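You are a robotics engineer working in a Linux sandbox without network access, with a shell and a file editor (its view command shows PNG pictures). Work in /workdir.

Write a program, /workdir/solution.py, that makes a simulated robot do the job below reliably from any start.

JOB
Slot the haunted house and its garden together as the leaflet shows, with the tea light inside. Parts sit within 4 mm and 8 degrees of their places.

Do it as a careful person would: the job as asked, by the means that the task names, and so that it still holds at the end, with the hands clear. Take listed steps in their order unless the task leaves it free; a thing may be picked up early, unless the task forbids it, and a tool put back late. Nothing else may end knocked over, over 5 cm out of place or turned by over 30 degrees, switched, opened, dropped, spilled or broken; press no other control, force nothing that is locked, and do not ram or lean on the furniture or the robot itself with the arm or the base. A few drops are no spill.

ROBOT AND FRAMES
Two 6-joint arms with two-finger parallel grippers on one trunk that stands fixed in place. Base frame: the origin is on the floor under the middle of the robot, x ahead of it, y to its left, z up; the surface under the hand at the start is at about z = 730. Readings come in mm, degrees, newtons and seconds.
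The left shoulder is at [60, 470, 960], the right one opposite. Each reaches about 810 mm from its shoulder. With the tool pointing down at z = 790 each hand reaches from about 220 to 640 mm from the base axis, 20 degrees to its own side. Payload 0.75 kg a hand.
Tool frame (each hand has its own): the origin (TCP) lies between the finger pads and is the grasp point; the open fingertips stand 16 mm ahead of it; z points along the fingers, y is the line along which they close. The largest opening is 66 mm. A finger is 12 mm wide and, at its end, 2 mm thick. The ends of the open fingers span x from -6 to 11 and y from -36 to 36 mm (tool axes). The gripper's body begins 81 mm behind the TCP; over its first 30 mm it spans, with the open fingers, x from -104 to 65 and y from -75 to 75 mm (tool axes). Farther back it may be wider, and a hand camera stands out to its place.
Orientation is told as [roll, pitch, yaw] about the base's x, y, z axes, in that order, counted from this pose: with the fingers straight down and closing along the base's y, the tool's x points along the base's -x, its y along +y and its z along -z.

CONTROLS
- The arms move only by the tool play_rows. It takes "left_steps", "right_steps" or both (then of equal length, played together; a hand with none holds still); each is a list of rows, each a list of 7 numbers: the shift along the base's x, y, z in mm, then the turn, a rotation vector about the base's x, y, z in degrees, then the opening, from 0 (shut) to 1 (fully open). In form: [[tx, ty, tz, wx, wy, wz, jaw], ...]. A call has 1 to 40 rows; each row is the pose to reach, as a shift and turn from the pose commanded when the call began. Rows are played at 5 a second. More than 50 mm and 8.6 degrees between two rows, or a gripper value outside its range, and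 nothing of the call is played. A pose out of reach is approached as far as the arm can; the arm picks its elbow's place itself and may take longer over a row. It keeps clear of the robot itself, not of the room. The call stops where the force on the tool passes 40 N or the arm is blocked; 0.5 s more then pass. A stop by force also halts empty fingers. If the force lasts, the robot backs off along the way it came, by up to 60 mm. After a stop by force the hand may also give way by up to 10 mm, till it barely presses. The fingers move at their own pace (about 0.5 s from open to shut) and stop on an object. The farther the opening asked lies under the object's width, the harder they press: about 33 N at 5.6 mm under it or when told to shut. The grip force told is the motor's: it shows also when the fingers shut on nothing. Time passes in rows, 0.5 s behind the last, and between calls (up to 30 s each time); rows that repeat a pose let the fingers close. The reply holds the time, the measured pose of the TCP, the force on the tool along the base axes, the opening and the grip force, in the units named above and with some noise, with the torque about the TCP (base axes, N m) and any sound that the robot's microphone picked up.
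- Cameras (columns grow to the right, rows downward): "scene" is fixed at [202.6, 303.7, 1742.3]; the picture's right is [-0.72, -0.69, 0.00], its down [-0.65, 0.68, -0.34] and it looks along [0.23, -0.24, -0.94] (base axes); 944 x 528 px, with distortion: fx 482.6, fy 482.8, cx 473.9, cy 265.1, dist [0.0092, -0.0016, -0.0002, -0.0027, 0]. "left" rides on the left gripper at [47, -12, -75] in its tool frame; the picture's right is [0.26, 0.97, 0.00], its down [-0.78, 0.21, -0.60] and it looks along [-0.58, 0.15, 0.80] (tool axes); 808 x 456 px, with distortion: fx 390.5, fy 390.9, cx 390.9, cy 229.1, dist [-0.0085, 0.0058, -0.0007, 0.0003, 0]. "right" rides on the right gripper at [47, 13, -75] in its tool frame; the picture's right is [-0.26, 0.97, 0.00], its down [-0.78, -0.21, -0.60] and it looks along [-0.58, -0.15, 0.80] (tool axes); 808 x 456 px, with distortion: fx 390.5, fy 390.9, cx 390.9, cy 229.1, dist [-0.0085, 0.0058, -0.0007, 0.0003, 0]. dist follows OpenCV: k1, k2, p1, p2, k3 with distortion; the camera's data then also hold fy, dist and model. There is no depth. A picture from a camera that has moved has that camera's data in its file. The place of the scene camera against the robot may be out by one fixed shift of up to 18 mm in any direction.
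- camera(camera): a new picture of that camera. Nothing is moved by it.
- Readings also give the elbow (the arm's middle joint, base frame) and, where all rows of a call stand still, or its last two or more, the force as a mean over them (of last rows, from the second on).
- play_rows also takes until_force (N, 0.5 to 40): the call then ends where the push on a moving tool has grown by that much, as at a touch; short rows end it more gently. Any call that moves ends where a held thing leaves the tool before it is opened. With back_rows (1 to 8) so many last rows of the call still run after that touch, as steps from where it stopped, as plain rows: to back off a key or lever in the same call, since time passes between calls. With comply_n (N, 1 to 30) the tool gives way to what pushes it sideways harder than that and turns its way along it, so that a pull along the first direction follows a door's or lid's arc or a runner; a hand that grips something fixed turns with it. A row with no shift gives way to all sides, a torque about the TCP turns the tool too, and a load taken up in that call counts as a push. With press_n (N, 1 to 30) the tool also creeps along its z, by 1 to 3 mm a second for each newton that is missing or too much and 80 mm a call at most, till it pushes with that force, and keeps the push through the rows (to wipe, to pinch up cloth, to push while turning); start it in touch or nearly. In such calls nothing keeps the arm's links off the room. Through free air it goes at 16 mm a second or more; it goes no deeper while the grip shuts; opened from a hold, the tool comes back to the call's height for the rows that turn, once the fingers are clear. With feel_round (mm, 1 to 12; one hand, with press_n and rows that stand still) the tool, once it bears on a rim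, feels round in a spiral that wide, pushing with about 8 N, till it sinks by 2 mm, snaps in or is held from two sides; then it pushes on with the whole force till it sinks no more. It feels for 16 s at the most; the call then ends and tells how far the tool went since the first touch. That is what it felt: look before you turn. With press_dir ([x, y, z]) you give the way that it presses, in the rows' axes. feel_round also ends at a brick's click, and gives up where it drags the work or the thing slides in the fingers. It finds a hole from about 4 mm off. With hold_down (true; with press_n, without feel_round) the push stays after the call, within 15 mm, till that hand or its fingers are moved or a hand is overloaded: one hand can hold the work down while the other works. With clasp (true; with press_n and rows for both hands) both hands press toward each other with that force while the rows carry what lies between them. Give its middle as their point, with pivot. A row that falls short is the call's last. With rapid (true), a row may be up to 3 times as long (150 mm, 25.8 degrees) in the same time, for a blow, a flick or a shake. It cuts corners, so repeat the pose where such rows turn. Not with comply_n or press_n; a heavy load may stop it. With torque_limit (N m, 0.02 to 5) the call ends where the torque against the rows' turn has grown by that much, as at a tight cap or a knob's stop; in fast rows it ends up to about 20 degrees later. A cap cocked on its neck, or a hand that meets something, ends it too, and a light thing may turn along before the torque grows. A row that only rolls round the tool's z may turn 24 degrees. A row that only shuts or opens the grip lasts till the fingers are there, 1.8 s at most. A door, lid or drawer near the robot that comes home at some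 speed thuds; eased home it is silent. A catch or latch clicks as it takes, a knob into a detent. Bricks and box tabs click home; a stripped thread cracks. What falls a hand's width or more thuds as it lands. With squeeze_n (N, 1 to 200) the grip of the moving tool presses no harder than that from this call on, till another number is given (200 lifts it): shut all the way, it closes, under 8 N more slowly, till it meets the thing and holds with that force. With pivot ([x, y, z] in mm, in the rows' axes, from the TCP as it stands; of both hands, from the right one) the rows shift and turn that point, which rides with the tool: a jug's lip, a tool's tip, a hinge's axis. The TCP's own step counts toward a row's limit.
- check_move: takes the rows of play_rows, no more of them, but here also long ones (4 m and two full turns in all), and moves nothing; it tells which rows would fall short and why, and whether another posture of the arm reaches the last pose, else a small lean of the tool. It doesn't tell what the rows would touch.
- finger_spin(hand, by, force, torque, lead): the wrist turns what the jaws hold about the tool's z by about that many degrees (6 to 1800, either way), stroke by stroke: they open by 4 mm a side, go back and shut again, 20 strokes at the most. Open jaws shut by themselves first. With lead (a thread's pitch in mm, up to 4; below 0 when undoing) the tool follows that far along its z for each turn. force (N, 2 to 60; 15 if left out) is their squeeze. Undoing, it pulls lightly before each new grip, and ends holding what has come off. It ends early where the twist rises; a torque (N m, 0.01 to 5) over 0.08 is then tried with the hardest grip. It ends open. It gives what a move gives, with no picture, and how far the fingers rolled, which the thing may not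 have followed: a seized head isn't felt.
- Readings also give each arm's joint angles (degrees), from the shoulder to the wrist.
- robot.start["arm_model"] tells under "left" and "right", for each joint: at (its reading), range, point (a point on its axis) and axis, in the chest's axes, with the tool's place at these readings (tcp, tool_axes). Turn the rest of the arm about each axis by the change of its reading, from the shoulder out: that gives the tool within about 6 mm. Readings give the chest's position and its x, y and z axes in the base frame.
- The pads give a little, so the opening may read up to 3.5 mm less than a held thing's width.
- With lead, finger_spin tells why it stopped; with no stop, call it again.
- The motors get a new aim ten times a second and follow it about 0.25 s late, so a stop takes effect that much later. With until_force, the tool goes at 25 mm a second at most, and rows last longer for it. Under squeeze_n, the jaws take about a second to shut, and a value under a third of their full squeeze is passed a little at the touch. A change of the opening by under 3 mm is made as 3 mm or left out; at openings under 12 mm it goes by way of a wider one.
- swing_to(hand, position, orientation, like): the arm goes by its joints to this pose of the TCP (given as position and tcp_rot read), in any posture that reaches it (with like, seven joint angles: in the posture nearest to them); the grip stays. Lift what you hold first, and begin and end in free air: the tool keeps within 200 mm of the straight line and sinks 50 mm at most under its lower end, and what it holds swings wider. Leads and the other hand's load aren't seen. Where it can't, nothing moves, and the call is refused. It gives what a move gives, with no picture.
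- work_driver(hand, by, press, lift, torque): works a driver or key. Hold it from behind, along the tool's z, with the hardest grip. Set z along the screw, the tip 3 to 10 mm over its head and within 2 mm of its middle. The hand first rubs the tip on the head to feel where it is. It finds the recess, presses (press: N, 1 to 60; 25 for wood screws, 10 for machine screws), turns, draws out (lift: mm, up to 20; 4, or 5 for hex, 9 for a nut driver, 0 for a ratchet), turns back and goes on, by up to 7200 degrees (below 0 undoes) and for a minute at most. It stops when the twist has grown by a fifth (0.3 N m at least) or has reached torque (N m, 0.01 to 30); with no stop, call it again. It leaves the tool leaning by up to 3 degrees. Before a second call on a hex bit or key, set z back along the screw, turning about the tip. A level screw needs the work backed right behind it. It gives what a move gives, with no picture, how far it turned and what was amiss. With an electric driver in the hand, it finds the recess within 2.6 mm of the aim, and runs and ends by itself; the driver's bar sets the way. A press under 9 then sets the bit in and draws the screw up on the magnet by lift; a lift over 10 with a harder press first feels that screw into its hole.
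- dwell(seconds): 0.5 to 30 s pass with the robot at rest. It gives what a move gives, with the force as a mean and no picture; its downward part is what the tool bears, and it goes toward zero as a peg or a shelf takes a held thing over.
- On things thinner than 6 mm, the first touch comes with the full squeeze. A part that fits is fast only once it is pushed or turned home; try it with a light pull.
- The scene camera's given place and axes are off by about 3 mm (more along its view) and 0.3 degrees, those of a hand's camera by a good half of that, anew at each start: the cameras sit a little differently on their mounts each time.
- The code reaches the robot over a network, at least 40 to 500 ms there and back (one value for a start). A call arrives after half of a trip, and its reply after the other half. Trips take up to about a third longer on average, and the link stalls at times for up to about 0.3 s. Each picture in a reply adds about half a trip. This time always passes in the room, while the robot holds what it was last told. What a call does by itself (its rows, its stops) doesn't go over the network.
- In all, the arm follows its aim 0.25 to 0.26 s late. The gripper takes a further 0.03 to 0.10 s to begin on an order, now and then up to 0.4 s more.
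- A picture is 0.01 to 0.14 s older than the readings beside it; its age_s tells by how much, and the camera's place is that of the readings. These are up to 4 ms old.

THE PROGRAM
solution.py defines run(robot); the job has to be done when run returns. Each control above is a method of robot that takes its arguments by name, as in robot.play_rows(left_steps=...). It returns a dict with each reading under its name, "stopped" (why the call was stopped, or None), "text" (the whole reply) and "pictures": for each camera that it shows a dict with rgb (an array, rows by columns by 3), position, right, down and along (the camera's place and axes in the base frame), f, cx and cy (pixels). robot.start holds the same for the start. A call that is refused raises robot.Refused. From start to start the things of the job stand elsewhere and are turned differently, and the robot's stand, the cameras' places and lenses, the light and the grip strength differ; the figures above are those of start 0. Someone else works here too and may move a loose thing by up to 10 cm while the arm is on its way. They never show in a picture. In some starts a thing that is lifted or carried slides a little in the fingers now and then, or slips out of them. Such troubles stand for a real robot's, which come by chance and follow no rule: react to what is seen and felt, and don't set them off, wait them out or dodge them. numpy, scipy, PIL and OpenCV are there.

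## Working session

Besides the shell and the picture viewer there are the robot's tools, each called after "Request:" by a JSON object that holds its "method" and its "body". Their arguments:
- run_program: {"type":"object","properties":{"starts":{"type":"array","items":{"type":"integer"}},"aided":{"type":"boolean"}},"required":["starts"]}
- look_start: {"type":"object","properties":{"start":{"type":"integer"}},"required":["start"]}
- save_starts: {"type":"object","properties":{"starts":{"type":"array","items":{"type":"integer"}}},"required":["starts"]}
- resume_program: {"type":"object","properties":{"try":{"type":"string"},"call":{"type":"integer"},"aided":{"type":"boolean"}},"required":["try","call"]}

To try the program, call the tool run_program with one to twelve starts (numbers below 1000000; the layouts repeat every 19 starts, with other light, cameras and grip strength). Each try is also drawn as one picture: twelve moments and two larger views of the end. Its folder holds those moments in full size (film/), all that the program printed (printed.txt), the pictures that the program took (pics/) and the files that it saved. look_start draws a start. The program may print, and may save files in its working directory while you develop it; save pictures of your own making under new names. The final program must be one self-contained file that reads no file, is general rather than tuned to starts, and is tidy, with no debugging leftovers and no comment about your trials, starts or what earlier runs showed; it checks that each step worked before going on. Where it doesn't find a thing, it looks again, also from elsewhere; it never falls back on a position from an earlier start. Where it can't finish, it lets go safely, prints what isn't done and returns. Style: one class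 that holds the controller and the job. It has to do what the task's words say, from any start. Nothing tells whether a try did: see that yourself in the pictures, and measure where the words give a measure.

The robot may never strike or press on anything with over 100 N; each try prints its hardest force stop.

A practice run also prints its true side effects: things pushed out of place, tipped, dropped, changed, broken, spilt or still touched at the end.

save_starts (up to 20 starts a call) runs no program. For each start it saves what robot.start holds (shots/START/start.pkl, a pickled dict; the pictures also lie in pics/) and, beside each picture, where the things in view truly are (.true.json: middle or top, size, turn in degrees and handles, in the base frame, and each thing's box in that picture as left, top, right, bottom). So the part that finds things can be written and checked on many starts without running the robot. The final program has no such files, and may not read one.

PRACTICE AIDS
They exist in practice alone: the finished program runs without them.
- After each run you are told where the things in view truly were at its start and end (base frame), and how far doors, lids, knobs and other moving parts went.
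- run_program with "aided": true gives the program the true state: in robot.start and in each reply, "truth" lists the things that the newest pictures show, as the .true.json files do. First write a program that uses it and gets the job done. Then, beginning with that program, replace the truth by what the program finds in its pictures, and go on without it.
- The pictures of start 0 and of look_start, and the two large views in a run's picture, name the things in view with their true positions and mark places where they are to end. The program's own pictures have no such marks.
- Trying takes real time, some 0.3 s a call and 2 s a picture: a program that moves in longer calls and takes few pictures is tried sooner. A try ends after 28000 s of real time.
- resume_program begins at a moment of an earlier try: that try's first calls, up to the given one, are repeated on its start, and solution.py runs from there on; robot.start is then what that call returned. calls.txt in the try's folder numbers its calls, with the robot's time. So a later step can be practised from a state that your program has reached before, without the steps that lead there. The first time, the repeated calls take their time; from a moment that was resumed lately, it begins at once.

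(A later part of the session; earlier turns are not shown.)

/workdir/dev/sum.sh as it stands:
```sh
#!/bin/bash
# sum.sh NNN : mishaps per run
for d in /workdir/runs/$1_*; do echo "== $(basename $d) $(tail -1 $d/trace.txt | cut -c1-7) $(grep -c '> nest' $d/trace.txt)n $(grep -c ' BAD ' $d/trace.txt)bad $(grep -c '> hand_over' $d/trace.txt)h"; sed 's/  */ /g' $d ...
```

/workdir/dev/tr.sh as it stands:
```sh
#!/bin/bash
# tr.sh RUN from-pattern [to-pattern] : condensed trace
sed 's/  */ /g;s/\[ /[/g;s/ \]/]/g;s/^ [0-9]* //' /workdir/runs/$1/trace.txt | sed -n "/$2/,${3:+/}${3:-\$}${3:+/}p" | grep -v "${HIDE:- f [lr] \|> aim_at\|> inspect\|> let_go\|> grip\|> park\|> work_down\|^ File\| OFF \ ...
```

Request:
{"method": "run_program", "body": {"starts": [57,59,60,62,64,65,66,67,68,69,73,74]}}

```text
start 57: the program ran to its end; ended at 1483 s after 593 calls; force stops 0; side effects: house tree2 is still touched; picture: runs/024_start57/film.png
truly, at the start (base frame, mm): garden base middle [457.0, 50.0, 745.0], turned 12.0 degrees; door wall middle [615.0, 280.0, 804.0], turned -90.0 degrees; window wall middle [615.0, 407.0, 804.0], turned -90.0 degrees; side wall middle [550.0, 280.0, 772.0], turned -90.0 degrees; side wall middle [550.0, 407.0, 772.0], turned -90.0 degrees; black tree middle [615.0, -190.0, 797.0], turned -90.0 degrees; brown tree middle [616.0, -305.0, 792.0], turned -90.0 degrees; card ghost middle [550.0, -190.0, 775.0], turned -90.0 degrees; card pumpkin middle [490.0, -315.0, 767.0], turned -90.0 degrees; gravestone middle [490.0, -170.0, 768.0], turned -90.0 degrees; gravestone middle [490.0, -240.0, 768.0], turned -90.0 degrees; fence middle [490.0, 280.0, 763.0], turned -90.0 degrees; fence middle [490.0, 407.0,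 763.0], turned -90.0 degrees; card bat middle [550.0, -290.0, 763.0], turned -90.0 degrees; tea light middle [367.0, -142.0, 756.0], turned 148.0 degrees; roof middle [387.0, 355.0, 781.0], turned 22.0 degrees
truly, at the end (base frame, mm): garden base middle [418.0, 29.0, 745.0], turned -1.0 degrees; black tree middle [518.0, 28.0, 770.0], turned -4.0 degrees; brown tree middle [519.0, 81.0, 914.0], turned -92.0 degrees; card ghost middle [479.0, 69.0, 752.0], turned -147.0 degrees; card pumpkin middle [373.0, -4.0, 752.0], turned -10.0 degrees; gravestone middle [460.0, 44.0, 766.0], turned -160.0 degrees; gravestone middle [386.0, 11.0, 755.0], turned 74.0 degrees; fence middle [490.0, 280.0, 763.0], turned -90.0 degrees; fence middle [490.0, 407.0, 763.0], turned -90.0 degrees; card bat middle [404.0, 71.0, 903.0], turned 178.0 degrees; roof middle [404.0, 71.0, 849.0], turned -2.0 degrees; tower middle [304.0, 82.0, 798.0], turned -91.0 degrees; spire middle [304.0, 83.0, 881.0], turned -1.0 degrees; house kit board middle [570.0, 45.0, 734.0], turned -90.0 degrees; figure holder middle [539.0, -97.0, 755.0], turned -85.0 degrees; leaflet middle [754.0, 45.0, 872.0], turned -90.0 degrees
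At the bat: the bat doesn't go home.
At the bat: the bat doesn't go home.
At the bat: the bat doesn't go home.
At the brown tree: the brown tree isn't seen over the black tree.
At the brown tree: the brown tree isn't seen over the black tree.
At the brown tree: the brown tree doesn't go home.
At the brown tree: the brown tree isn't seen over the black tree.
FAIL too many mishaps
10 set 1482.5 cpu 164

start 59: the program ran to its end; ended at 866 s after 364 calls; force stops 0; side effects: house roof is still touched; picture: runs/024_start59/film.png
truly, at the start (base frame, mm): garden base middle [508.0, -53.0, 745.0], turned -92.0 degrees; door wall middle [645.0, 178.0, 804.0], turned -92.0 degrees; window wall middle [649.0, 305.0, 804.0], turned -92.0 degrees; side wall middle [580.0, 180.0, 772.0], turned -92.0 degrees; side wall middle [584.0, 307.0, 772.0], turned -92.0 degrees; black tree middle [631.0, -292.0, 797.0], turned -92.0 degrees; brown tree middle [628.0, -407.0, 792.0], turned -92.0 degrees; card ghost middle [566.0, -290.0, 775.0], turned -92.0 degrees; card pumpkin middle [502.0, -413.0, 767.0], turned -92.0 degrees; gravestone middle [506.0, -268.0, 768.0], turned -92.0 degrees; gravestone middle [504.0, -338.0, 768.0], turned -92.0 degrees; fence middle [520.0, 181.0, 763.0], turned -92.0 degrees; fence middle [524.0, 308.0, 763.0], turned -92.0 degrees; card bat middle [563.0, -390.0, 763.0], turned -92.0 degrees; tea light middle [387.0, -255.0, 756.0], turned 16.0 degrees; roof middle [410.0, 288.0, 781.0], turned 50.0 degrees
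truly, at the end (base frame, mm): garden base middle [477.0, -72.0, 745.0], turned -80.0 degrees; door wall middle [478.0, -56.0, 804.0], turned -80.0 degrees; window wall middle [545.0, -44.0, 804.0], turned -80.0 degrees; side wall middle [519.0, -91.0, 782.0], turned -170.0 degrees; side wall middle [504.0, -9.0, 783.0], turned -170.0 degrees; black tree middle [631.0, -292.0, 797.0], turned -92.0 degrees; brown tree middle [628.0, -407.0, 792.0], turned -92.0 degrees; card ghost middle [566.0, -290.0, 775.0], turned -92.0 degrees; card pumpkin middle [502.0, -413.0, 767.0], turned -92.0 degrees; gravestone middle [506.0, -268.0, 768.0], turned -92.0 degrees; gravestone middle [504.0, -338.0, 768.0], turned -92.0 degrees; fence middle [503.0, 191.0, 763.0], turned -91.0 degrees; fence middle [506.0, 319.0, 763.0], turned -92.0 degrees; card bat middle [563.0, -390.0, 763.0], turned -92.0 degrees; tea light middle [512.0, -51.0, 764.0], turned 103.0 degrees; roof middle [412.0, 148.0, 824.0], turned 180.0 degrees
At the side wall: the right arm doesn't reach that far.
At the roof: no grasp takes the roof to its place.
At the roof: no grasp takes the roof to its place.
At the roof: the roof doesn't go home.
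At the roof: no grasp takes the roof to its place.
FAIL too many mishaps
5 set 865.8 cpu 123

start 60: the program ran to its end; ended at 1691 s after 665 calls; force stops 0; side effects: none; picture: runs/024_start60/film.png
truly, at the start (base frame, mm): garden base middle [485.0, 45.0, 745.0], turned -90.0 degrees; door wall middle [615.0, 280.0, 804.0], turned -90.0 degrees; window wall middle [615.0, 407.0, 804.0], turned -90.0 degrees; side wall middle [550.0, 280.0, 772.0], turned -90.0 degrees; side wall middle [550.0, 407.0, 772.0], turned -90.0 degrees; black tree middle [615.0, -190.0, 797.0], turned -90.0 degrees; brown tree middle [616.0, -305.0, 792.0], turned -90.0 degrees; card ghost middle [550.0, -190.0, 775.0], turned -90.0 degrees; card pumpkin middle [490.0, -315.0, 767.0], turned -90.0 degrees; gravestone middle [490.0, -170.0, 768.0], turned -90.0 degrees; gravestone middle [490.0, -240.0, 768.0], turned -90.0 degrees; fence middle [490.0, 280.0, 763.0], turned -90.0 degrees; fence middle [490.0, 407.0, 763.0], turned -90.0 degrees; card bat middle [550.0, -290.0, 763.0], turned -90.0 degrees; tea light middle [316.0, 29.0, 756.0], turned -157.0 degrees; roof middle [354.0, 316.0, 781.0], turned 103.0 degrees
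truly, at the end (base frame, mm): garden base middle [464.0, 60.0, 745.0], turned -86.0 degrees; door wall middle [467.0, 76.0, 804.0], turned -86.0 degrees; window wall middle [534.0, 81.0, 804.0], turned -86.0 degrees; side wall middle [504.0, 37.0, 782.0], turned 4.0 degrees; side wall middle [497.0, 120.0, 783.0], turned 4.0 degrees; black tree middle [524.0, -33.0, 797.0], turned -86.0 degrees; brown tree middle [524.0, -33.0, 802.0], turned -176.0 degrees; card ghost middle [417.0, 175.0, 775.0], turned -86.0 degrees; card pumpkin middle [422.0, 119.0, 767.0], turned -86.0 degrees; gravestone middle [435.0, -58.0, 768.0], turned -86.0 degrees; gravestone middle [431.0, 2.0, 768.0], turned -86.0 degrees; fence middle [389.0, -31.0, 763.0], turned -86.0 degrees; fence middle [375.0, 148.0, 763.0], turned 94.0 degrees; card bat middle [500.0, 78.0, 903.0], turned -85.0 degrees; tea light middle [502.0, 78.0, 764.0], turned -122.0 degrees; roof middle [500.0, 79.0, 849.0], turned -86.0 degrees
At the window wall: the window wall doesn't go home.
All parts are in their places.
17 set 1691.4 cpu 216

start 62: the program ran to its end; ended at 2052 s after 701 calls; force stops 0; side effects: none; picture: runs/024_start62/film.png
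truly, at the start (base frame, mm): garden base middle [453.0, -54.0, 745.0], turned -90.0 degrees; door wall middle [583.0, 180.0, 804.0], turned -90.0 degrees; window wall middle [584.0, 307.0, 804.0], turned -90.0 degrees; side wall middle [518.0, 181.0, 772.0], turned -90.0 degrees; side wall middle [519.0, 308.0, 772.0], turned -90.0 degrees; black tree middle [582.0, -290.0, 797.0], turned -90.0 degrees; brown tree middle [583.0, -405.0, 792.0], turned -90.0 degrees; card ghost middle [517.0, -289.0, 775.0], turned -90.0 degrees; card pumpkin middle [457.0, -414.0, 767.0], turned -90.0 degrees; gravestone middle [457.0, -269.0, 768.0], turned -90.0 degrees; gravestone middle [457.0, -339.0, 768.0], turned -90.0 degrees; fence middle [458.0, 181.0, 763.0], turned -90.0 degrees; fence middle [459.0, 308.0, 763.0], turned -90.0 degrees; card bat middle [517.0, -389.0, 763.0], turned -90.0 degrees; tea light middle [300.0, 43.0, 756.0], turned 77.0 degrees; roof middle [352.0, 289.0, 781.0], turned 71.0 degrees
truly, at the end (base frame, mm): garden base middle [417.0, -56.0, 745.0], turned -77.0 degrees; door wall middle [417.0, -41.0, 804.0], turned -77.0 degrees; window wall middle [483.0, -25.0, 804.0], turned -77.0 degrees; side wall middle [460.0, -74.0, 782.0], turned -167.0 degrees; side wall middle [441.0, 8.0, 782.0], turned 13.0 degrees; black tree middle [490.0, -140.0, 797.0], turned -77.0 degrees; brown tree middle [490.0, -141.0, 802.0], turned -167.0 degrees; card ghost middle [353.0, 51.0, 775.0], turned -77.0 degrees; card pumpkin middle [366.0, -5.0, 767.0], turned 103.0 degrees; gravestone middle [406.0, -178.0, 768.0], turned -77.0 degrees; gravestone middle [393.0, -119.0, 768.0], turned -77.0 degrees; fence middle [356.0, -157.0, 763.0], turned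 -77.0 degrees; fence middle [315.0, 18.0, 763.0], turned 103.0 degrees; card bat middle [451.0, -33.0, 903.0], turned 104.0 degrees; roof middle [451.0, -33.0, 849.0], turned -77.0 degrees; tower middle [440.0, 68.0, 798.0], turned -167.0 degrees
Not done: window wall.
16 set 2051.3 cpu 252

start 64: the program ran to its end; ended at 2398 s after 853 calls; force stops 0; side effects: house bat is still touched; picture: runs/024_start64/film.png
truly, at the start (base frame, mm): garden base middle [481.0, -12.0, 745.0], turned 91.0 degrees; door wall middle [585.0, 230.0, 804.0], turned -90.0 degrees; window wall middle [585.0, 357.0, 804.0], turned -90.0 degrees; side wall middle [520.0, 230.0, 772.0], turned -90.0 degrees; side wall middle [520.0, 357.0, 772.0], turned -90.0 degrees; black tree middle [582.0, -240.0, 797.0], turned -90.0 degrees; brown tree middle [582.0, -355.0, 792.0], turned -90.0 degrees; card ghost middle [517.0, -240.0, 775.0], turned -90.0 degrees; card pumpkin middle [456.0, -365.0, 767.0], turned -90.0 degrees; gravestone middle [457.0, -220.0, 768.0], turned -90.0 degrees; gravestone middle [456.0, -290.0, 768.0], turned -90.0 degrees; fence middle [460.0, 230.0, 763.0], turned -90.0 degrees; fence middle [460.0, 357.0, 763.0], turned -90.0 degrees; card bat middle [516.0, -340.0, 763.0], turned -90.0 degrees; tea light middle [291.0, -181.0, 756.0], turned 59.0 degrees; roof middle [319.0, 306.0, 781.0], turned -120.0 degrees
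truly, at the end (base frame, mm): garden base middle [438.0, -20.0, 745.0], turned 87.0 degrees; door wall middle [433.0, -36.0, 804.0], turned -93.0 degrees; side wall middle [401.0, 8.0, 782.0], turned -3.0 degrees; black tree middle [390.0, 80.0, 797.0], turned -93.0 degrees; brown tree middle [391.0, 80.0, 802.0], turned 177.0 degrees; card ghost middle [470.0, -140.0, 775.0], turned -93.0 degrees; card pumpkin middle [472.0, -84.0, 767.0], turned 87.0 degrees; gravestone middle [482.0, 94.0, 768.0], turned -93.0 degrees; gravestone middle [479.0, 33.0, 768.0], turned -93.0 degrees; fence middle [524.0, 60.0, 763.0], turned -93.0 degrees; fence middle [515.0, -119.0, 763.0], turned 87.0 degrees; card bat middle [404.0, -29.0, 949.0], turned 87.0 degrees; roof middle [384.0, -33.0, 849.0], turned 87.0 degrees; tower middle [382.0, -134.0, 798.0], turned -3.0 degrees; ball of twine middle [550.0, 502.0, 766.0], turned -102.0 degrees; winding peg middle [515.0, 628.0, 761.0], turned -90.0 degrees
At the bat: the bat is nowhere to be seen.
At the bat: the bat is nowhere to be seen.
At the bat: the bat isn't seen over the roof.
At the bat: the roof is nowhere to be seen.
FAIL too many mishaps
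16 set 2398.0 cpu 346

start 65: the program ran to its end; ended at 1043 s after 347 calls; force stops 0; side effects: house side2 is still touched; picture: runs/024_start65/film.png
truly, at the start (base frame, mm): garden base middle [449.0, 15.0, 745.0], turned -177.0 degrees; door wall middle [615.0, 280.0, 804.0], turned -90.0 degrees; window wall middle [615.0, 407.0, 804.0], turned -90.0 degrees; side wall middle [550.0, 280.0, 772.0], turned -90.0 degrees; side wall middle [550.0, 407.0, 772.0], turned -90.0 degrees; black tree middle [615.0, -190.0, 797.0], turned -90.0 degrees; brown tree middle [616.0, -305.0, 792.0], turned -90.0 degrees; card ghost middle [550.0, -190.0, 775.0], turned -90.0 degrees; card pumpkin middle [490.0, -315.0, 767.0], turned -90.0 degrees; gravestone middle [490.0, -170.0, 768.0], turned -90.0 degrees; gravestone middle [490.0, -240.0, 768.0], turned -90.0 degrees; fence middle [490.0, 280.0, 763.0], turned -90.0 degrees; fence middle [490.0, 407.0, 763.0], turned -90.0 degrees; card bat middle [550.0, -290.0, 763.0], turned -90.0 degrees; tea light middle [301.0, -173.0, 756.0], turned 103.0 degrees; roof middle [363.0, 410.0, 781.0], turned -29.0 degrees
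truly, at the end (base frame, mm): garden base middle [416.0, 33.0, 745.0], turned -177.0 degrees; door wall middle [393.0, -19.0, 767.0], turned -125.0 degrees; window wall middle [432.0, -115.0, 747.0], turned 9.0 degrees; side wall middle [550.0, 280.0, 772.0], turned -90.0 degrees; side wall middle [475.0, -4.0, 860.0], turned -88.0 degrees; black tree middle [615.0, -190.0, 797.0], turned -90.0 degrees; brown tree middle [616.0, -305.0, 792.0], turned -90.0 degrees; card ghost middle [550.0, -190.0, 775.0], turned -90.0 degrees; gravestone middle [490.0, -170.0, 768.0], turned -90.0 degrees; gravestone middle [490.0, -240.0, 768.0], turned -90.0 degrees; fence middle [490.0, 280.0, 763.0], turned -90.0 degrees; fence middle [490.0, 407.0, 763.0], turned -90.0 degrees; card bat middle [550.0, -290.0, 763.0], turned -90.0 degrees; tea light middle [434.0, -5.0, 764.0], turned -133.0 degrees; roof middle [363.0, 410.0, 781.0], turned -29.0 degrees; tower middle [363.0, -220.0, 796.0], turned -85.0 degrees
At the side wall: the side wall doesn't go home.
At the side wall: the right hand missed the side wall.
At the side wall: the right hand missed the side wall.
At the side wall: the right arm doesn't reach that far.
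FAIL too many mishaps
3 set 1041.6 cpu 122

start 66: the program ran to its end; ended at 2299 s after 790 calls; force stops 0; side effects: none; picture: runs/024_start66/film.png
truly, at the start (base frame, mm): garden base middle [460.0, -20.0, 745.0], turned 175.0 degrees; door wall middle [615.0, 230.0, 804.0], turned -90.0 degrees; window wall middle [615.0, 357.0, 804.0], turned -90.0 degrees; side wall middle [550.0, 230.0, 772.0], turned -90.0 degrees; side wall middle [550.0, 357.0, 772.0], turned -90.0 degrees; black tree middle [615.0, -240.0, 797.0], turned -90.0 degrees; brown tree middle [616.0, -355.0, 792.0], turned -90.0 degrees; card ghost middle [550.0, -240.0, 775.0], turned -90.0 degrees; card pumpkin middle [490.0, -365.0, 767.0], turned -90.0 degrees; gravestone middle [490.0, -220.0, 768.0], turned -90.0 degrees; gravestone middle [490.0, -290.0, 768.0], turned -90.0 degrees; fence middle [490.0, 230.0, 763.0], turned -90.0 degrees; fence middle [490.0, 357.0, 763.0], turned -90.0 degrees; card bat middle [550.0, -340.0, 763.0], turned -90.0 degrees; tea light middle [322.0, -213.0, 756.0], turned -131.0 degrees; roof middle [377.0, 335.0, 781.0], turned -69.0 degrees
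truly, at the end (base frame, mm): garden base middle [422.0, 3.0, 745.0], turned 175.0 degrees; door wall middle [436.0, -4.0, 804.0], turned -5.0 degrees; window wall middle [430.0, -72.0, 804.0], turned -5.0 degrees; side wall middle [391.0, -33.0, 782.0], turned -96.0 degrees; side wall middle [475.0, -41.0, 782.0], turned -96.0 degrees; black tree middle [320.0, -40.0, 797.0], turned 175.0 degrees; brown tree middle [320.0, -40.0, 802.0], turned -95.0 degrees; card ghost middle [543.0, 29.0, 775.0], turned -5.0 degrees; card pumpkin middle [487.0, 35.0, 767.0], turned 175.0 degrees; gravestone middle [310.0, 52.0, 768.0], turned 174.0 degrees; gravestone middle [370.0, 46.0, 768.0], turned 175.0 degrees; fence middle [345.0, 92.0, 763.0], turned -5.0 degrees; fence middle [524.0, 75.0, 763.0], turned 174.0 degrees; card bat middle [434.0, -38.0, 903.0], turned -5.0 degrees; tea light middle [434.0, -36.0, 764.0], turned 55.0 degrees; roof middle [433.0, -37.0, 849.0], turned -5.0 degrees
At the bat: the bat doesn't go home.
At the bat: the roof is nowhere to be seen.
All parts are in their places.
17 set 2299.2 cpu 273

start 67: the program ran to its end; ended at 2855 s after 963 calls; force stops 0; side effects: none; picture: runs/024_start67/film.png
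truly, at the start (base frame, mm): garden base middle [523.0, 44.0, 745.0], turned -91.0 degrees; door wall middle [658.0, 276.0, 804.0], turned -91.0 degrees; window wall middle [661.0, 403.0, 804.0], turned -91.0 degrees; side wall middle [593.0, 277.0, 772.0], turned -91.0 degrees; side wall middle [596.0, 404.0, 772.0], turned -91.0 degrees; black tree middle [648.0, -194.0, 797.0], turned -91.0 degrees; brown tree middle [646.0, -309.0, 792.0], turned -91.0 degrees; card ghost middle [583.0, -193.0, 775.0], turned -91.0 degrees; card pumpkin middle [520.0, -317.0, 767.0], turned -91.0 degrees; gravestone middle [523.0, -172.0, 768.0], turned -91.0 degrees; gravestone middle [522.0, -242.0, 768.0], turned -91.0 degrees; fence middle [533.0, 278.0, 763.0], turned -91.0 degrees; fence middle [536.0, 405.0, 763.0], turned -91.0 degrees; card bat middle [580.0, -293.0, 763.0], turned -91.0 degrees; tea light middle [338.0, -7.0, 756.0], turned 37.0 degrees; roof middle [424.0, 301.0, 781.0], turned -91.0 degrees
truly, at the end (base frame, mm): garden base middle [489.0, 63.0, 745.0], turned -104.0 degrees; door wall middle [498.0, 76.0, 804.0], turned -104.0 degrees; window wall middle [564.0, 60.0, 804.0], turned -104.0 degrees; side wall middle [520.0, 27.0, 782.0], turned -14.0 degrees; side wall middle [541.0, 109.0, 782.0], turned -14.0 degrees; black tree middle [517.0, -45.0, 797.0], turned -104.0 degrees; brown tree middle [516.0, -45.0, 802.0], turned 166.0 degrees; card ghost middle [481.0, 186.0, 775.0], turned -104.0 degrees; card pumpkin middle [467.0, 132.0, 767.0], turned 76.0 degrees; gravestone middle [425.0, -41.0, 768.0], turned -104.0 degrees; gravestone middle [439.0, 17.0, 768.0], turned -104.0 degrees; fence middle [390.0, -1.0, 763.0], turned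 -104.0 degrees; fence middle [433.0, 174.0, 763.0], turned 76.0 degrees; card bat middle [535.0, 67.0, 903.0], turned -104.0 degrees; roof middle [535.0, 67.0, 849.0], turned 76.0 degrees; tower middle [566.0, 163.0, 798.0], turned 76.0 degrees
At the window wall: the window wall is nowhere to be seen.
At the window wall: the window wall is nowhere to be seen.
At the window wall: the window wall is nowhere to be seen.
At the window wall: the window wall is nowhere to be seen.
FAIL too many mishaps
15 set 2854.7 cpu 456

start 68: the program ran to its end; ended at 2055 s after 770 calls; force stops 0; side effects: none; picture: runs/024_start68/film.png
truly, at the start (base frame, mm): garden base middle [535.0, -105.0, 745.0], turned -90.0 degrees; door wall middle [665.0, 130.0, 804.0], turned -90.0 degrees; window wall middle [665.0, 257.0, 804.0], turned -90.0 degrees; side wall middle [600.0, 130.0, 772.0], turned -90.0 degrees; side wall middle [600.0, 257.0, 772.0], turned -90.0 degrees; black tree middle [665.0, -340.0, 797.0], turned -90.0 degrees; brown tree middle [666.0, -455.0, 792.0], turned -90.0 degrees; card ghost middle [600.0, -340.0, 775.0], turned -90.0 degrees; card pumpkin middle [540.0, -465.0, 767.0], turned -90.0 degrees; gravestone middle [540.0, -320.0, 768.0], turned -90.0 degrees; gravestone middle [540.0, -390.0, 768.0], turned -90.0 degrees; fence middle [540.0, 130.0, 763.0], turned -90.0 degrees; fence middle [540.0, 257.0, 763.0], turned -90.0 degrees; card bat middle [600.0, -440.0, 763.0], turned -90.0 degrees; tea light middle [384.0, -314.0, 756.0], turned 81.0 degrees; roof middle [449.0, 271.0, 781.0], turned -97.0 degrees
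truly, at the end (base frame, mm): garden base middle [490.0, -134.0, 745.0], turned -90.0 degrees; door wall middle [493.0, -118.0, 804.0], turned -90.0 degrees; window wall middle [561.0, -118.0, 804.0], turned -90.0 degrees; side wall middle [527.0, -160.0, 782.0], turned 180.0 degrees; side wall middle [527.0, -76.0, 782.0], turned 180.0 degrees; black tree middle [541.0, -232.0, 797.0], turned -90.0 degrees; brown tree middle [542.0, -232.0, 802.0], turned 179.0 degrees; card ghost middle [452.0, -16.0, 775.0], turned -90.0 degrees; card pumpkin middle [452.0, -71.0, 767.0], turned 90.0 degrees; gravestone middle [451.0, -249.0, 768.0], turned 90.0 degrees; gravestone middle [452.0, -189.0, 768.0], turned 90.0 degrees; fence middle [407.0, -218.0, 763.0], turned -90.0 degrees; fence middle [408.0, -38.0, 763.0], turned -90.0 degrees; card bat middle [529.0, -118.0, 903.0], turned -90.0 degrees; tea light middle [528.0, -118.0, 764.0], turned -175.0 degrees; roof middle [529.0, -118.0, 849.0], turned 90.0 degrees
At the window wall: the window wall is nowhere to be seen.
Not done: window wall.
16 set 2055.3 cpu 268

start 69: the program ran to its end; ended at 958 s after 385 calls; force stops 0; side effects: none; picture: runs/024_start69/film.png
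truly, at the start (base frame, mm): garden base middle [476.0, 48.0, 745.0], turned -93.0 degrees; door wall middle [618.0, 276.0, 804.0], turned -93.0 degrees; window wall middle [625.0, 403.0, 804.0], turned -93.0 degrees; side wall middle [553.0, 279.0, 772.0], turned -93.0 degrees; side wall middle [560.0, 406.0, 772.0], turned -93.0 degrees; black tree middle [594.0, -194.0, 797.0], turned -93.0 degrees; brown tree middle [589.0, -308.0, 792.0], turned -93.0 degrees; card ghost middle [529.0, -190.0, 775.0], turned -93.0 degrees; gravestone middle [470.0, -167.0, 768.0], turned -93.0 degrees; gravestone middle [467.0, -237.0, 768.0], turned -93.0 degrees; fence middle [494.0, 282.0, 763.0], turned -93.0 degrees; fence middle [500.0, 409.0, 763.0], turned -93.0 degrees; card bat middle [524.0, -290.0, 763.0], turned -93.0 degrees; tea light middle [328.0, -12.0, 756.0], turned -45.0 degrees; roof middle [387.0, 437.0, 781.0], turned -46.0 degrees; tower middle [314.0, -272.0, 796.0], turned 48.0 degrees
truly, at the end (base frame, mm): garden base middle [435.0, 46.0, 745.0], turned -92.0 degrees; door wall middle [438.0, 61.0, 804.0], turned -92.0 degrees; side wall middle [471.0, 17.0, 782.0], turned -2.0 degrees; side wall middle [474.0, 101.0, 782.0], turned 178.0 degrees; black tree middle [550.0, -194.0, 797.0], turned -92.0 degrees; brown tree middle [546.0, -309.0, 792.0], turned -92.0 degrees; card ghost middle [485.0, -193.0, 775.0], turned -92.0 degrees; card pumpkin middle [422.0, -315.0, 767.0], turned -92.0 degrees; gravestone middle [426.0, -170.0, 768.0], turned -92.0 degrees; gravestone middle [424.0, -240.0, 768.0], turned -92.0 degrees; fence middle [493.0, 282.0, 763.0], turned -93.0 degrees; fence middle [500.0, 409.0, 763.0], turned -93.0 degrees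; card bat middle [473.0, 59.0, 903.0], turned -92.0 degrees; roof middle [474.0, 59.0, 849.0], turned 88.0 degrees; tower middle [489.0, 160.0, 798.0], turned -2.0 degrees; spire middle [666.0, -213.0, 774.0], turned 9.0 degrees
At the cap: no grasp takes the cap to its place.
At the cap: no grasp takes the cap to its place.
At the cap: no grasp takes the cap to its place.
At the cap: no grasp takes the cap to its place.
FAIL too many mishaps
8 set 957.8 cpu 142

start 73: the program ran to its end; ended at 1972 s after 745 calls; force stops 0; side effects: none; picture: runs/024_start73/film.png
truly, at the start (base frame, mm): garden base middle [485.0, 45.0, 745.0], turned -90.0 degrees; door wall middle [615.0, 280.0, 804.0], turned -90.0 degrees; window wall middle [615.0, 407.0, 804.0], turned -90.0 degrees; side wall middle [550.0, 280.0, 772.0], turned -90.0 degrees; side wall middle [550.0, 407.0, 772.0], turned -90.0 degrees; black tree middle [615.0, -190.0, 797.0], turned -90.0 degrees; brown tree middle [616.0, -305.0, 792.0], turned -90.0 degrees; card ghost middle [550.0, -190.0, 775.0], turned -90.0 degrees; card pumpkin middle [490.0, -315.0, 767.0], turned -90.0 degrees; gravestone middle [490.0, -170.0, 768.0], turned -90.0 degrees; gravestone middle [490.0, -240.0, 768.0], turned -90.0 degrees; fence middle [490.0, 280.0, 763.0], turned -90.0 degrees; fence middle [490.0, 407.0, 763.0], turned -90.0 degrees; card bat middle [550.0, -290.0, 763.0], turned -90.0 degrees; tea light middle [310.0, -125.0, 756.0], turned -87.0 degrees; roof middle [373.0, 272.0, 781.0], turned 20.0 degrees
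truly, at the end (base frame, mm): garden base middle [453.0, 43.0, 745.0], turned -88.0 degrees; door wall middle [456.0, 58.0, 804.0], turned -88.0 degrees; window wall middle [524.0, 60.0, 804.0], turned -88.0 degrees; side wall middle [492.0, 17.0, 782.0], turned 2.0 degrees; side wall middle [489.0, 101.0, 782.0], turned -178.0 degrees; black tree middle [508.0, -53.0, 797.0], turned -88.0 degrees; brown tree middle [508.0, -52.0, 802.0], turned -178.0 degrees; card ghost middle [411.0, 159.0, 775.0], turned -88.0 degrees; card pumpkin middle [413.0, 104.0, 767.0], turned -88.0 degrees; gravestone middle [418.0, -74.0, 768.0], turned -87.0 degrees; gravestone middle [416.0, -14.0, 768.0], turned 92.0 degrees; fence middle [374.0, -45.0, 763.0], turned -88.0 degrees; fence middle [368.0, 135.0, 763.0], turned 92.0 degrees; card bat middle [490.0, 59.0, 903.0], turned -88.0 degrees; tea light middle [491.0, 60.0, 764.0], turned -72.0 degrees; roof middle [490.0, 59.0, 849.0], turned -88.0 degrees
At the window wall: the window wall doesn't go home.
At the cap: the cap isn't seen over the base.
At the gravestone: the gravestone doesn't go home.
All parts are in their places.
17 set 1971.7 cpu 246

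start 74: the program ran to its end; ended at 1906 s after 680 calls; force stops 0; side effects: none; picture: runs/024_start74/film.png
truly, at the start (base frame, mm): garden base middle [485.0, -105.0, 745.0], turned -90.0 degrees; door wall middle [615.0, 130.0, 804.0], turned -90.0 degrees; window wall middle [615.0, 257.0, 804.0], turned -90.0 degrees; side wall middle [550.0, 130.0, 772.0], turned -90.0 degrees; side wall middle [550.0, 257.0, 772.0], turned -90.0 degrees; black tree middle [615.0, -340.0, 797.0], turned -90.0 degrees; brown tree middle [616.0, -455.0, 792.0], turned -90.0 degrees; card ghost middle [550.0, -340.0, 775.0], turned -90.0 degrees; card pumpkin middle [490.0, -465.0, 767.0], turned -90.0 degrees; gravestone middle [490.0, -320.0, 768.0], turned -90.0 degrees; gravestone middle [490.0, -390.0, 768.0], turned -90.0 degrees; fence middle [490.0, 130.0, 763.0], turned -90.0 degrees; fence middle [490.0, 257.0, 763.0], turned -90.0 degrees; card bat middle [550.0, -440.0, 763.0], turned -90.0 degrees; tea light middle [315.0, -229.0, 756.0], turned -98.0 degrees; roof middle [370.0, 180.0, 781.0], turned -25.0 degrees
truly, at the end (base frame, mm): garden base middle [450.0, -101.0, 745.0], turned -77.0 degrees; door wall middle [451.0, -85.0, 804.0], turned -77.0 degrees; window wall middle [517.0, -70.0, 804.0], turned -77.0 degrees; side wall middle [493.0, -118.0, 782.0], turned -167.0 degrees; side wall middle [474.0, -36.0, 782.0], turned -167.0 degrees; black tree middle [523.0, -185.0, 797.0], turned -77.0 degrees; brown tree middle [523.0, -185.0, 802.0], turned -167.0 degrees; card ghost middle [386.0, 5.0, 775.0], turned -77.0 degrees; card pumpkin middle [399.0, -49.0, 767.0], turned -77.0 degrees; gravestone middle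 [439.0, -222.0, 768.0], turned 103.0 degrees; gravestone middle [425.0, -164.0, 768.0], turned -77.0 degrees; fence middle [389.0, -202.0, 763.0], turned -77.0 degrees; fence middle [348.0, -27.0, 763.0], turned 103.0 degrees; card bat middle [486.0, -77.0, 903.0], turned 103.0 degrees; tea light middle [483.0, -78.0, 764.0], turned 35.0 degrees; roof middle [485.0, -77.0, 849.0], turned -77.0 degrees
At the side wall: the right arm finds no free way.
At the side wall: the right arm finds no free way.
At the fence: the fence doesn't go home.
All parts are in their places.
17 set 1906.2 cpu 212
```

```bash
cd /workdir; N=7 W=150 dev/sum.sh 024
```

```text
== 024_start57   1482  28n 23bad 2h
 707 c263 ! seat the bat doesn't go home
 781 c293 ! seat the bat doesn't go home
 860 c324 ! seat the bat doesn't go home
 1263 c482 ODD play_rows {'heard': 'thud'}
 1279 c492 ! seat the brown tree isn't seen over the black tree
 1369 c534 ! seat the brown tree isn't seen over the black tree
 1438 c573 ! seat the brown tree doesn't go home
== 024_start59    866  4n 0bad 4h
 558 c212 ! work_down the right arm doesn't reach that far
 727 c286 NOPATH right [ 71. 12. 102. -48. 23. 24.] [41. 51. 43. -5. 77. 31.] [('window wall', array([25. , 3.4])), ('door wall', array([25. , 3.8])),
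 774 c306 ! advance no grasp takes the roof to its place
 783 c313 ! advance no grasp takes the roof to its place
 851 c356 ! seat the roof doesn't go home
 866 c364 ! advance no grasp takes the roof to its place
== 024_start60   1691  25n 1bad 3h
 417 c147 ! seat the window wall doesn't go home
== 024_start62   2051  17n 6bad 1h
== 024_start64   2398  19n 32bad 4h
 1273 c471 NOPATH left [ 76. 18. 83. -59. 48. 24.] [ 31. 41. 82. 37. 47. -83.] [('base', array([25. , 11.5])), ('gripper', array([ 5.3, 25. ]))]
 1907 c699 SEEK bat False [398.4 -28.5 888. 0.3 0.3 -92.1] normal [-0.01 -0. 1. ]
 1907 c699 ! keep_track the bat is nowhere to be seen
 2064 c759 SEEK bat False [398.4 -28.5 888. 0.3 0.3 -92.1] normal [-0.01 -0. 1. ]
 2064 c759 ! keep_track the bat is nowhere to be seen
 2119 c782 ! seat the bat isn't seen over the roof
 2325 c834 NOPATH left [ 8. 13. 95. 46. 55. 65.] [ 73. 59. 46. -9. 29. -75.] []
== 024_start65   1042  8n 5bad 2h
 649 c216 ! seat the side wall doesn't go home
 699 c235 ODD play_rows {'heard': 'thud'}
 862 c293 SEEK side wall True [485.5 0. 753.9 67.7 71. 71.9] normal [0. 1. 0.01]
 899 c303 ! grip the right hand missed the side wall
 951 c318 ! grip the right hand missed the side wall
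 1042 c347 ! seat the right arm doesn't reach that far
== 024_start66   2299  29n 9bad 2h
 225 c70 SEEK tea light True [ 370.1 -276.4 739.3 0.2 -0.1 -1.5] normal [0. 0. 1.]
 1914 c669 ! seat the bat doesn't go home
 2146 c733 SEEK roof False [436.5 -42.9 802.1 1. 0.6 -6.9] normal [-0.01 0.02 1. ]
 2146 c733 ! keep_track the roof is nowhere to be seen
== 024_start67   2855  19n 25bad 2h
 2244 c769 SEEK window wall False [567.3 57.5 749.8 0. 0.2 76. ] normal [-0. 0. 1.]
 2244 c769 ! keep_track the window wall is nowhere to be seen
 2451 c834 SEEK window wall False [567.3 57.5 749.8 0. 0.2 76. ] normal [-0. 0. 1.]
 2451 c834 ! keep_track the window wall is nowhere to be seen
 2638 c896 SEEK window wall False [567.3 57.5 749.8 0. 0.2 76. ] normal [-0. 0. 1.]
 2638 c896 ! keep_track the window wall is nowhere to be seen
 2855 c963 SEEK window wall False [567.3 57.5 749.8 0. 0.2 76. ] normal [-0. 0. 1.]
== 024_start68   2055  15n 19bad 4h
 211 c69 SEEK tea light True [ 409. -363.7 738.9 0.1 0. 1.3] normal [-0. 0. 1.]
 1956 c739 SEEK window wall False [ 558.6 -118.2 751.8 -0.4 0.5 -90.3] normal [-0. -0.01 1. ]
 1956 c739 ! keep_track the window wall is nowhere to be seen
 1999 c755 SEEK window wall True [ 558. -118.6 751.3 -0.8 -0.5 90.1] normal [-0. -0.01 1. ]
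== 024_start69    958  14n 0bad 1h
 880 c346 ! advance no grasp takes the cap to its place
 892 c353 ! advance no grasp takes the cap to its place
 950 c379 ! advance no grasp takes the cap to its place
 958 c385 ! advance no grasp takes the cap to its place
== 024_start73   1972  26n 5bad 3h
 397 c136 ! seat the window wall doesn't go home
 1121 c420 ! seat the cap isn't seen over the base
 1532 c585 ! seat the gravestone doesn't go home
== 024_start74   1906  23n 6bad 3h
 540 c193 NOPATH right [ 63. 28. 67. -0. 48. -27.] [48. 50. 44. -6. 78. 36.] [('window wall', array([25. , 1.9])), ('door wall', array([25. , 2.4])), 
 540 c193 NOPATH left [ 50. 2. 100. 5. 51. 129.] [ 26. -11. 106. -0. 85. 26.] [('side wall', array([ 6.9, 25. ])), ('gripper', array([ 9.1, 25. ]))]
 540 c193 NOPATH right [ 63. 28. 67. -0. 48. -27.] [48. 50. 44. -6. 78. 36.] [('window wall', array([25. , 1.9])), ('door wall', array([25. , 2.4])), 
 540 c193 ! seat the right arm finds no free way
 667 c244 NOPATH right [ 77. 8. 84. -41. 59. 5.] [41. 38. 66. -5. 67. 29.] [('window wall', array([25. , 3.1])), ('door wall', array([25. , 3.1])), ('
 667 c244 NOPATH left [ 66. 0. 91. -14. 45. 136.] [ 26. -11. 106. -0. 85. 26.] [('side wall', array([ 6.3, 25. ])), ('gripper', array([ 9.5, 25. ]))]
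 667 c244 NOPATH right [ 77. 8. 84. -41. 59. 5.] [41. 38. 66. -5. 67. 29.] [('window wall', array([25. , 3.1])), ('door wall', array([25. , 3.1])), ('
```

```bash
cd /workdir; HIDE='> aim_at\|> inspect\|> let_go\|> grip\|> park\|> work_down\|^ File\| OFF ' W=175 dev/tr.sh 024_start57 "TASK 6" "! seat" | tail -42
```

```text
c233 M55 ok [77] 196/0.88 | bat 56/0.88 [0.6 -0.2 -1. -0.3 -0.3 0.1] | rack 31/1.00 [0.7 1.5 -1. 0.3 -0.4 -0.]
c234 f r 11 miss [-0.6 0.3 -1.1] [0.06 0.03 0.14 0.01 -0.17 0.16] q [4 49 82 54 60 61] F [-2.6, -0.9, 2.1] w 19.2
c235 > lift right rack
c236 f r 22 miss [-0. -0.8 -1.4] [-0.04 0.09 0.05 -0.11 -0.17 -0.33] q [4 45 83 53 62 63] F [4.6, 0.3, -2.9] w 2.4
c237 M56 ok [78] 197/0.76 | rack 35/0.95 [0.1 -0. 0.1 -0.1 0.1 0.1]
c237 > seat right bat
c238 f l 19 miss [-0.3 1.2 -1.] [-0.07 -0.04 0.24 -0.19 -0.07 0.2] q [26 -11 106 0 85 26] F [3.7, -1.8, 1.2] w 35.7
c241 f r 55 miss [-0. -1.1 -1.6] [-0.05 0.29 -0.39 0.17 0.54 -0.33] q [71 55 36 -43 77 -103] F [-0.2, 0.6, 1.7] w 2.4
c243 f l 20 miss [-0.2 1.2 -0.9] [-0.13 -0.11 0.41 0.02 -0.11 -0.45] q [20 40 75 69 94 32] F [1.5, -0.2, 1.2] w 65.8
c245 M57 ok [79, 80] 1381/0.93 | bat 27/0.84 62/0.95 [1.7 0.7 1.6 0.1 0.2 0.2] | roof 59/1.00 223/0.96 [-0. -0.4 0.3 -0.1 0.1 -0.1] | base 369/0.90 569/0.96 [0.4 0.4 0.3 -0. 0
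c245 grip right [-0.19 0.72 -2.37 0.07 0.24 -0.16]
c245 > nest right
c246 f r 33 miss [-0.2 1.1 5.4] [-0.01 -0.12 -0.85 0.39 0.4 -0.3] q [70 56 37 -43 75 -101] F [-1.9, -8.1, 2.0] w 2.4
c246 at [0.3 -1.3 8.3 -0.6 -0.1 -0.1] aim [0. 0. 3. 0. 0. 0.]
c248 M58 ok [81, 82] 1348/0.92 | bat 28/0.88 54/0.90 [-0.2 0. -0. -0. -0.1 0.] | roof 70/0.97 188/0.94 [0. 1.6 0.4 -0.2 0.1 -0.1] | base 408/0.91 538/0.96 [-0.1 -0.1 0.3 -0. 0
c248 grip right [-0.05 0.76 -2.22 0.12 0.17 -0.17]
c248 > nest right
c249 f r 33 miss [0.4 0.8 5.1] [-0.01 -0.18 -0.57 0.06 0.2 0.02] q [71 57 35 -43 76 -102] F [-2.3, -7.3, 2.1] w 2.4
c249 at [-0.4 -1. 8.1 -0.6 0.1 -0.2] aim [0. 0. 3. 0. 0. 0.]
c251 M59 ok [83, 84] 1319/0.91 | bat 27/0.87 51/0.85 [0. -0. -0.1 0. 0.2 -0.] | roof 67/1.00 184/0.93 [0.2 0.9 -0.1 0. -0. 0.2] | base 410/0.91 519/0.93 [0. 0.3 -0.1 0. -0. 0.
c251 grip right [-0.2 0.74 -2.21 0.08 0.37 -0.14]
c251 > nest right
c252 f r 33 miss [0.5 0.5 4.8] [-0.04 -0.38 -0.12 0.05 -0.05 0.22] q [70 57 35 -43 76 -102] F [-2.8, -7.3, 2.0] w 2.4
c252 at [-0.5 -0.8 7.8 -0.7 0.1 -0.2] aim [0. 0. 3. 0. 0. 0.]
c254 M60 ok [85, 86] 1324/0.92 | bat 27/0.87 48/0.84 [0.1 -0. 0. 0. -0.1 -0.] | roof 68/1.00 182/0.93 [0.3 -0.6 -0. 0. -0. -0.] | base 415/0.92 523/0.94 [0.3 -0.5 -0. -0. -0. 
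c254 grip right [-0.23 0.73 -2.24 0.07 0.26 -0.15]
c254 > nest right
c255 f r 33 miss [-0. 1. 4.8] [-0.03 -0.53 0.13 0.18 -0.29 0.18] q [70 56 36 -43 75 -102] F [-3.0, -5.8, 2.8] w 2.4
c255 at [0. -1.3 7.8 -0.8 0. 0.] aim [0. 0. 3. 0. 0. 0.]
c257 M61 ok [87, 88] 1321/0.92 | bat 30/0.94 49/0.86 [-0.1 -0. -0.1 -0.1 0.1 -0.] | roof 69/1.00 184/0.93 [-0.1 0.7 -0.2 -0. 0. -0.1] | base 413/0.92 517/0.94 [-0.2 0.2 -0.1 0
c257 grip right [-0.23 0.71 -2.13 0.1 0.32 -0.08]
c257 > nest right
c258 f r 33 miss [0.1 -0.1 4.9] [-0.05 -0.94 0.93 0.03 -0.57 0.62] q [70 56 35 -43 75 -102] F [-2.9, -8.5, 1.8] w 2.4
c258 at [-0.2 -0.2 7.9 -0.8 0.1 -0.1] aim [0. 0. 3. 0. 0. 0.]
c260 M62 ok [89, 90] 1329/0.92 | bat 27/0.87 52/0.90 [-0.1 -0. -0.2 -0.1 0.2 0.] | roof 69/1.00 183/0.93 [0.1 -0.6 -0.1 -0. -0.1 -0.] | base 410/0.91 525/0.94 [0. 0. -0.1 -0. 
c260 grip right [-0.39 0.72 -1.94 0.16 0.53 -0.06]
c260 > nest right
c261 f r 33 miss [-0.2 1. 5.] [0.05 -0.21 -0.49 0.04 0.19 -0.19] q [70 57 34 -43 76 -103] F [-2.5, -8.0, 1.4] w 2.4
c261 at [0.2 -1.2 8. -0.4 0.1 0.1] aim [0. 0. 3. 0. 0. 0.]
c263 M63 ok [91, 92] 1313/0.92 | bat 27/0.84 53/0.90 [0. 0.1 0.4 0.1 -0.6 0.1] | roof 72/0.99 183/0.94 [0. 1.4 0.4 -0.1 0.2 0.2] | base 407/0.91 514/0.94 [-0. 0.1 0.3 0. 0. 0.
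c263 grip right [0.03 0.75 -2.08 0.14 -0.08 -0.22]
c263 ! seat the bat doesn't go home
```

```bash
cd /workdir; HIDE=' f [lr] \|> aim_at\|> inspect\|> let_go\|> grip\|> park\|> work_down\|^ File\| OFF \| grip [lr]' W=175 dev/tr.sh 024_start57 "TASK 10" "! seat" | tail -40
```

```text
c466 TASK 10 brown tree cpu 139
c466 > set_part brown tree
c466 > keep_track brown tree
c468 M113 ok [169] 417/0.90 | brown tree 208/0.89 [0.7 -1.3 1. 0.9 -0.4 0.6] | rack 132/1.00 [2.4 1. 0.2 0.1 -0.4 -0.2]
c468 > advance brown tree brown tree
c468 PLAN brown tree right straight 10.8 tcp [33. 0. 74.] dir [-0.77 0. -0.64]
c473 M114 ok [170] 324/0.79 | brown tree 106/0.63 [-0.2 3.1 0.1 1. -0.2 -0.5] | rack 74/1.00 [-2.6 -0.3 0.3 0. 0.1 0.2]
c475 > lift right rack
c477 M115 BAD [171] 85/0.40 | rack 34/0.53 [0. 0. 0. -0. 0. -0.]
c480 M116 ok [172] 435/0.65 | rack 234/0.67 [5.2 -6.6 12.5 -4.5 -1.4 1.7]
c480 > seat right brown tree
c482 ODD play_rows {'heard': 'thud'}
c485 M117 BAD [173, 174] 296/0.26 | brown tree 19/0.21 32/0.13 [0. 0. 0. -0. -0. 0.] | black tree 1/0.09 65/0.25 [0. 0. 0. -0. 0. -0.] | base 9/0.45 97/0.38 [0. 0. -0. 0. 0. 0
c488 M118 BAD [175, 176] 230/0.20 | brown tree 19/0.21 14/0.06 [0. 0. 0. -0. -0. 0.] | black tree 5/0.17 75/0.35 [0. 0. 0. -0. 0. -0.] | base 8/0.53 29/0.11 [0. 0. -0. 0. 0. 0
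c491 M119 BAD [177, 178] 187/0.19 | brown tree 18/0.15 21/0.10 [0. 0. 0. 0. 0. -0.] | black tree 0/0.00 45/0.22 [0. 0. 0. -0. 0. -0.] | base 10/0.45 24/0.16 [0. 0. -0. 0. 0. 0
c492 ! seat the brown tree isn't seen over the black tree
```

```bash
cd /workdir && wc -l src/*.py && cat dev/conf.json && ls runs | tail -15
```

```text
   121 src/a_geom.py
   101 src/b_arm.py
   301 src/c_shapes.py
   314 src/d_vision.py
   271 src/e_space.py
   534 src/f_job.py
   211 src/g_job.py
   455 src/h_job.py
  2308 total
{"keep":false,"maxfail":4}
023_start49
023_start53
023_start56
024_start57
024_start59
024_start60
024_start62
024_start64
024_start65
024_start66
024_start67
024_start68
024_start69
024_start73
024_start74
```

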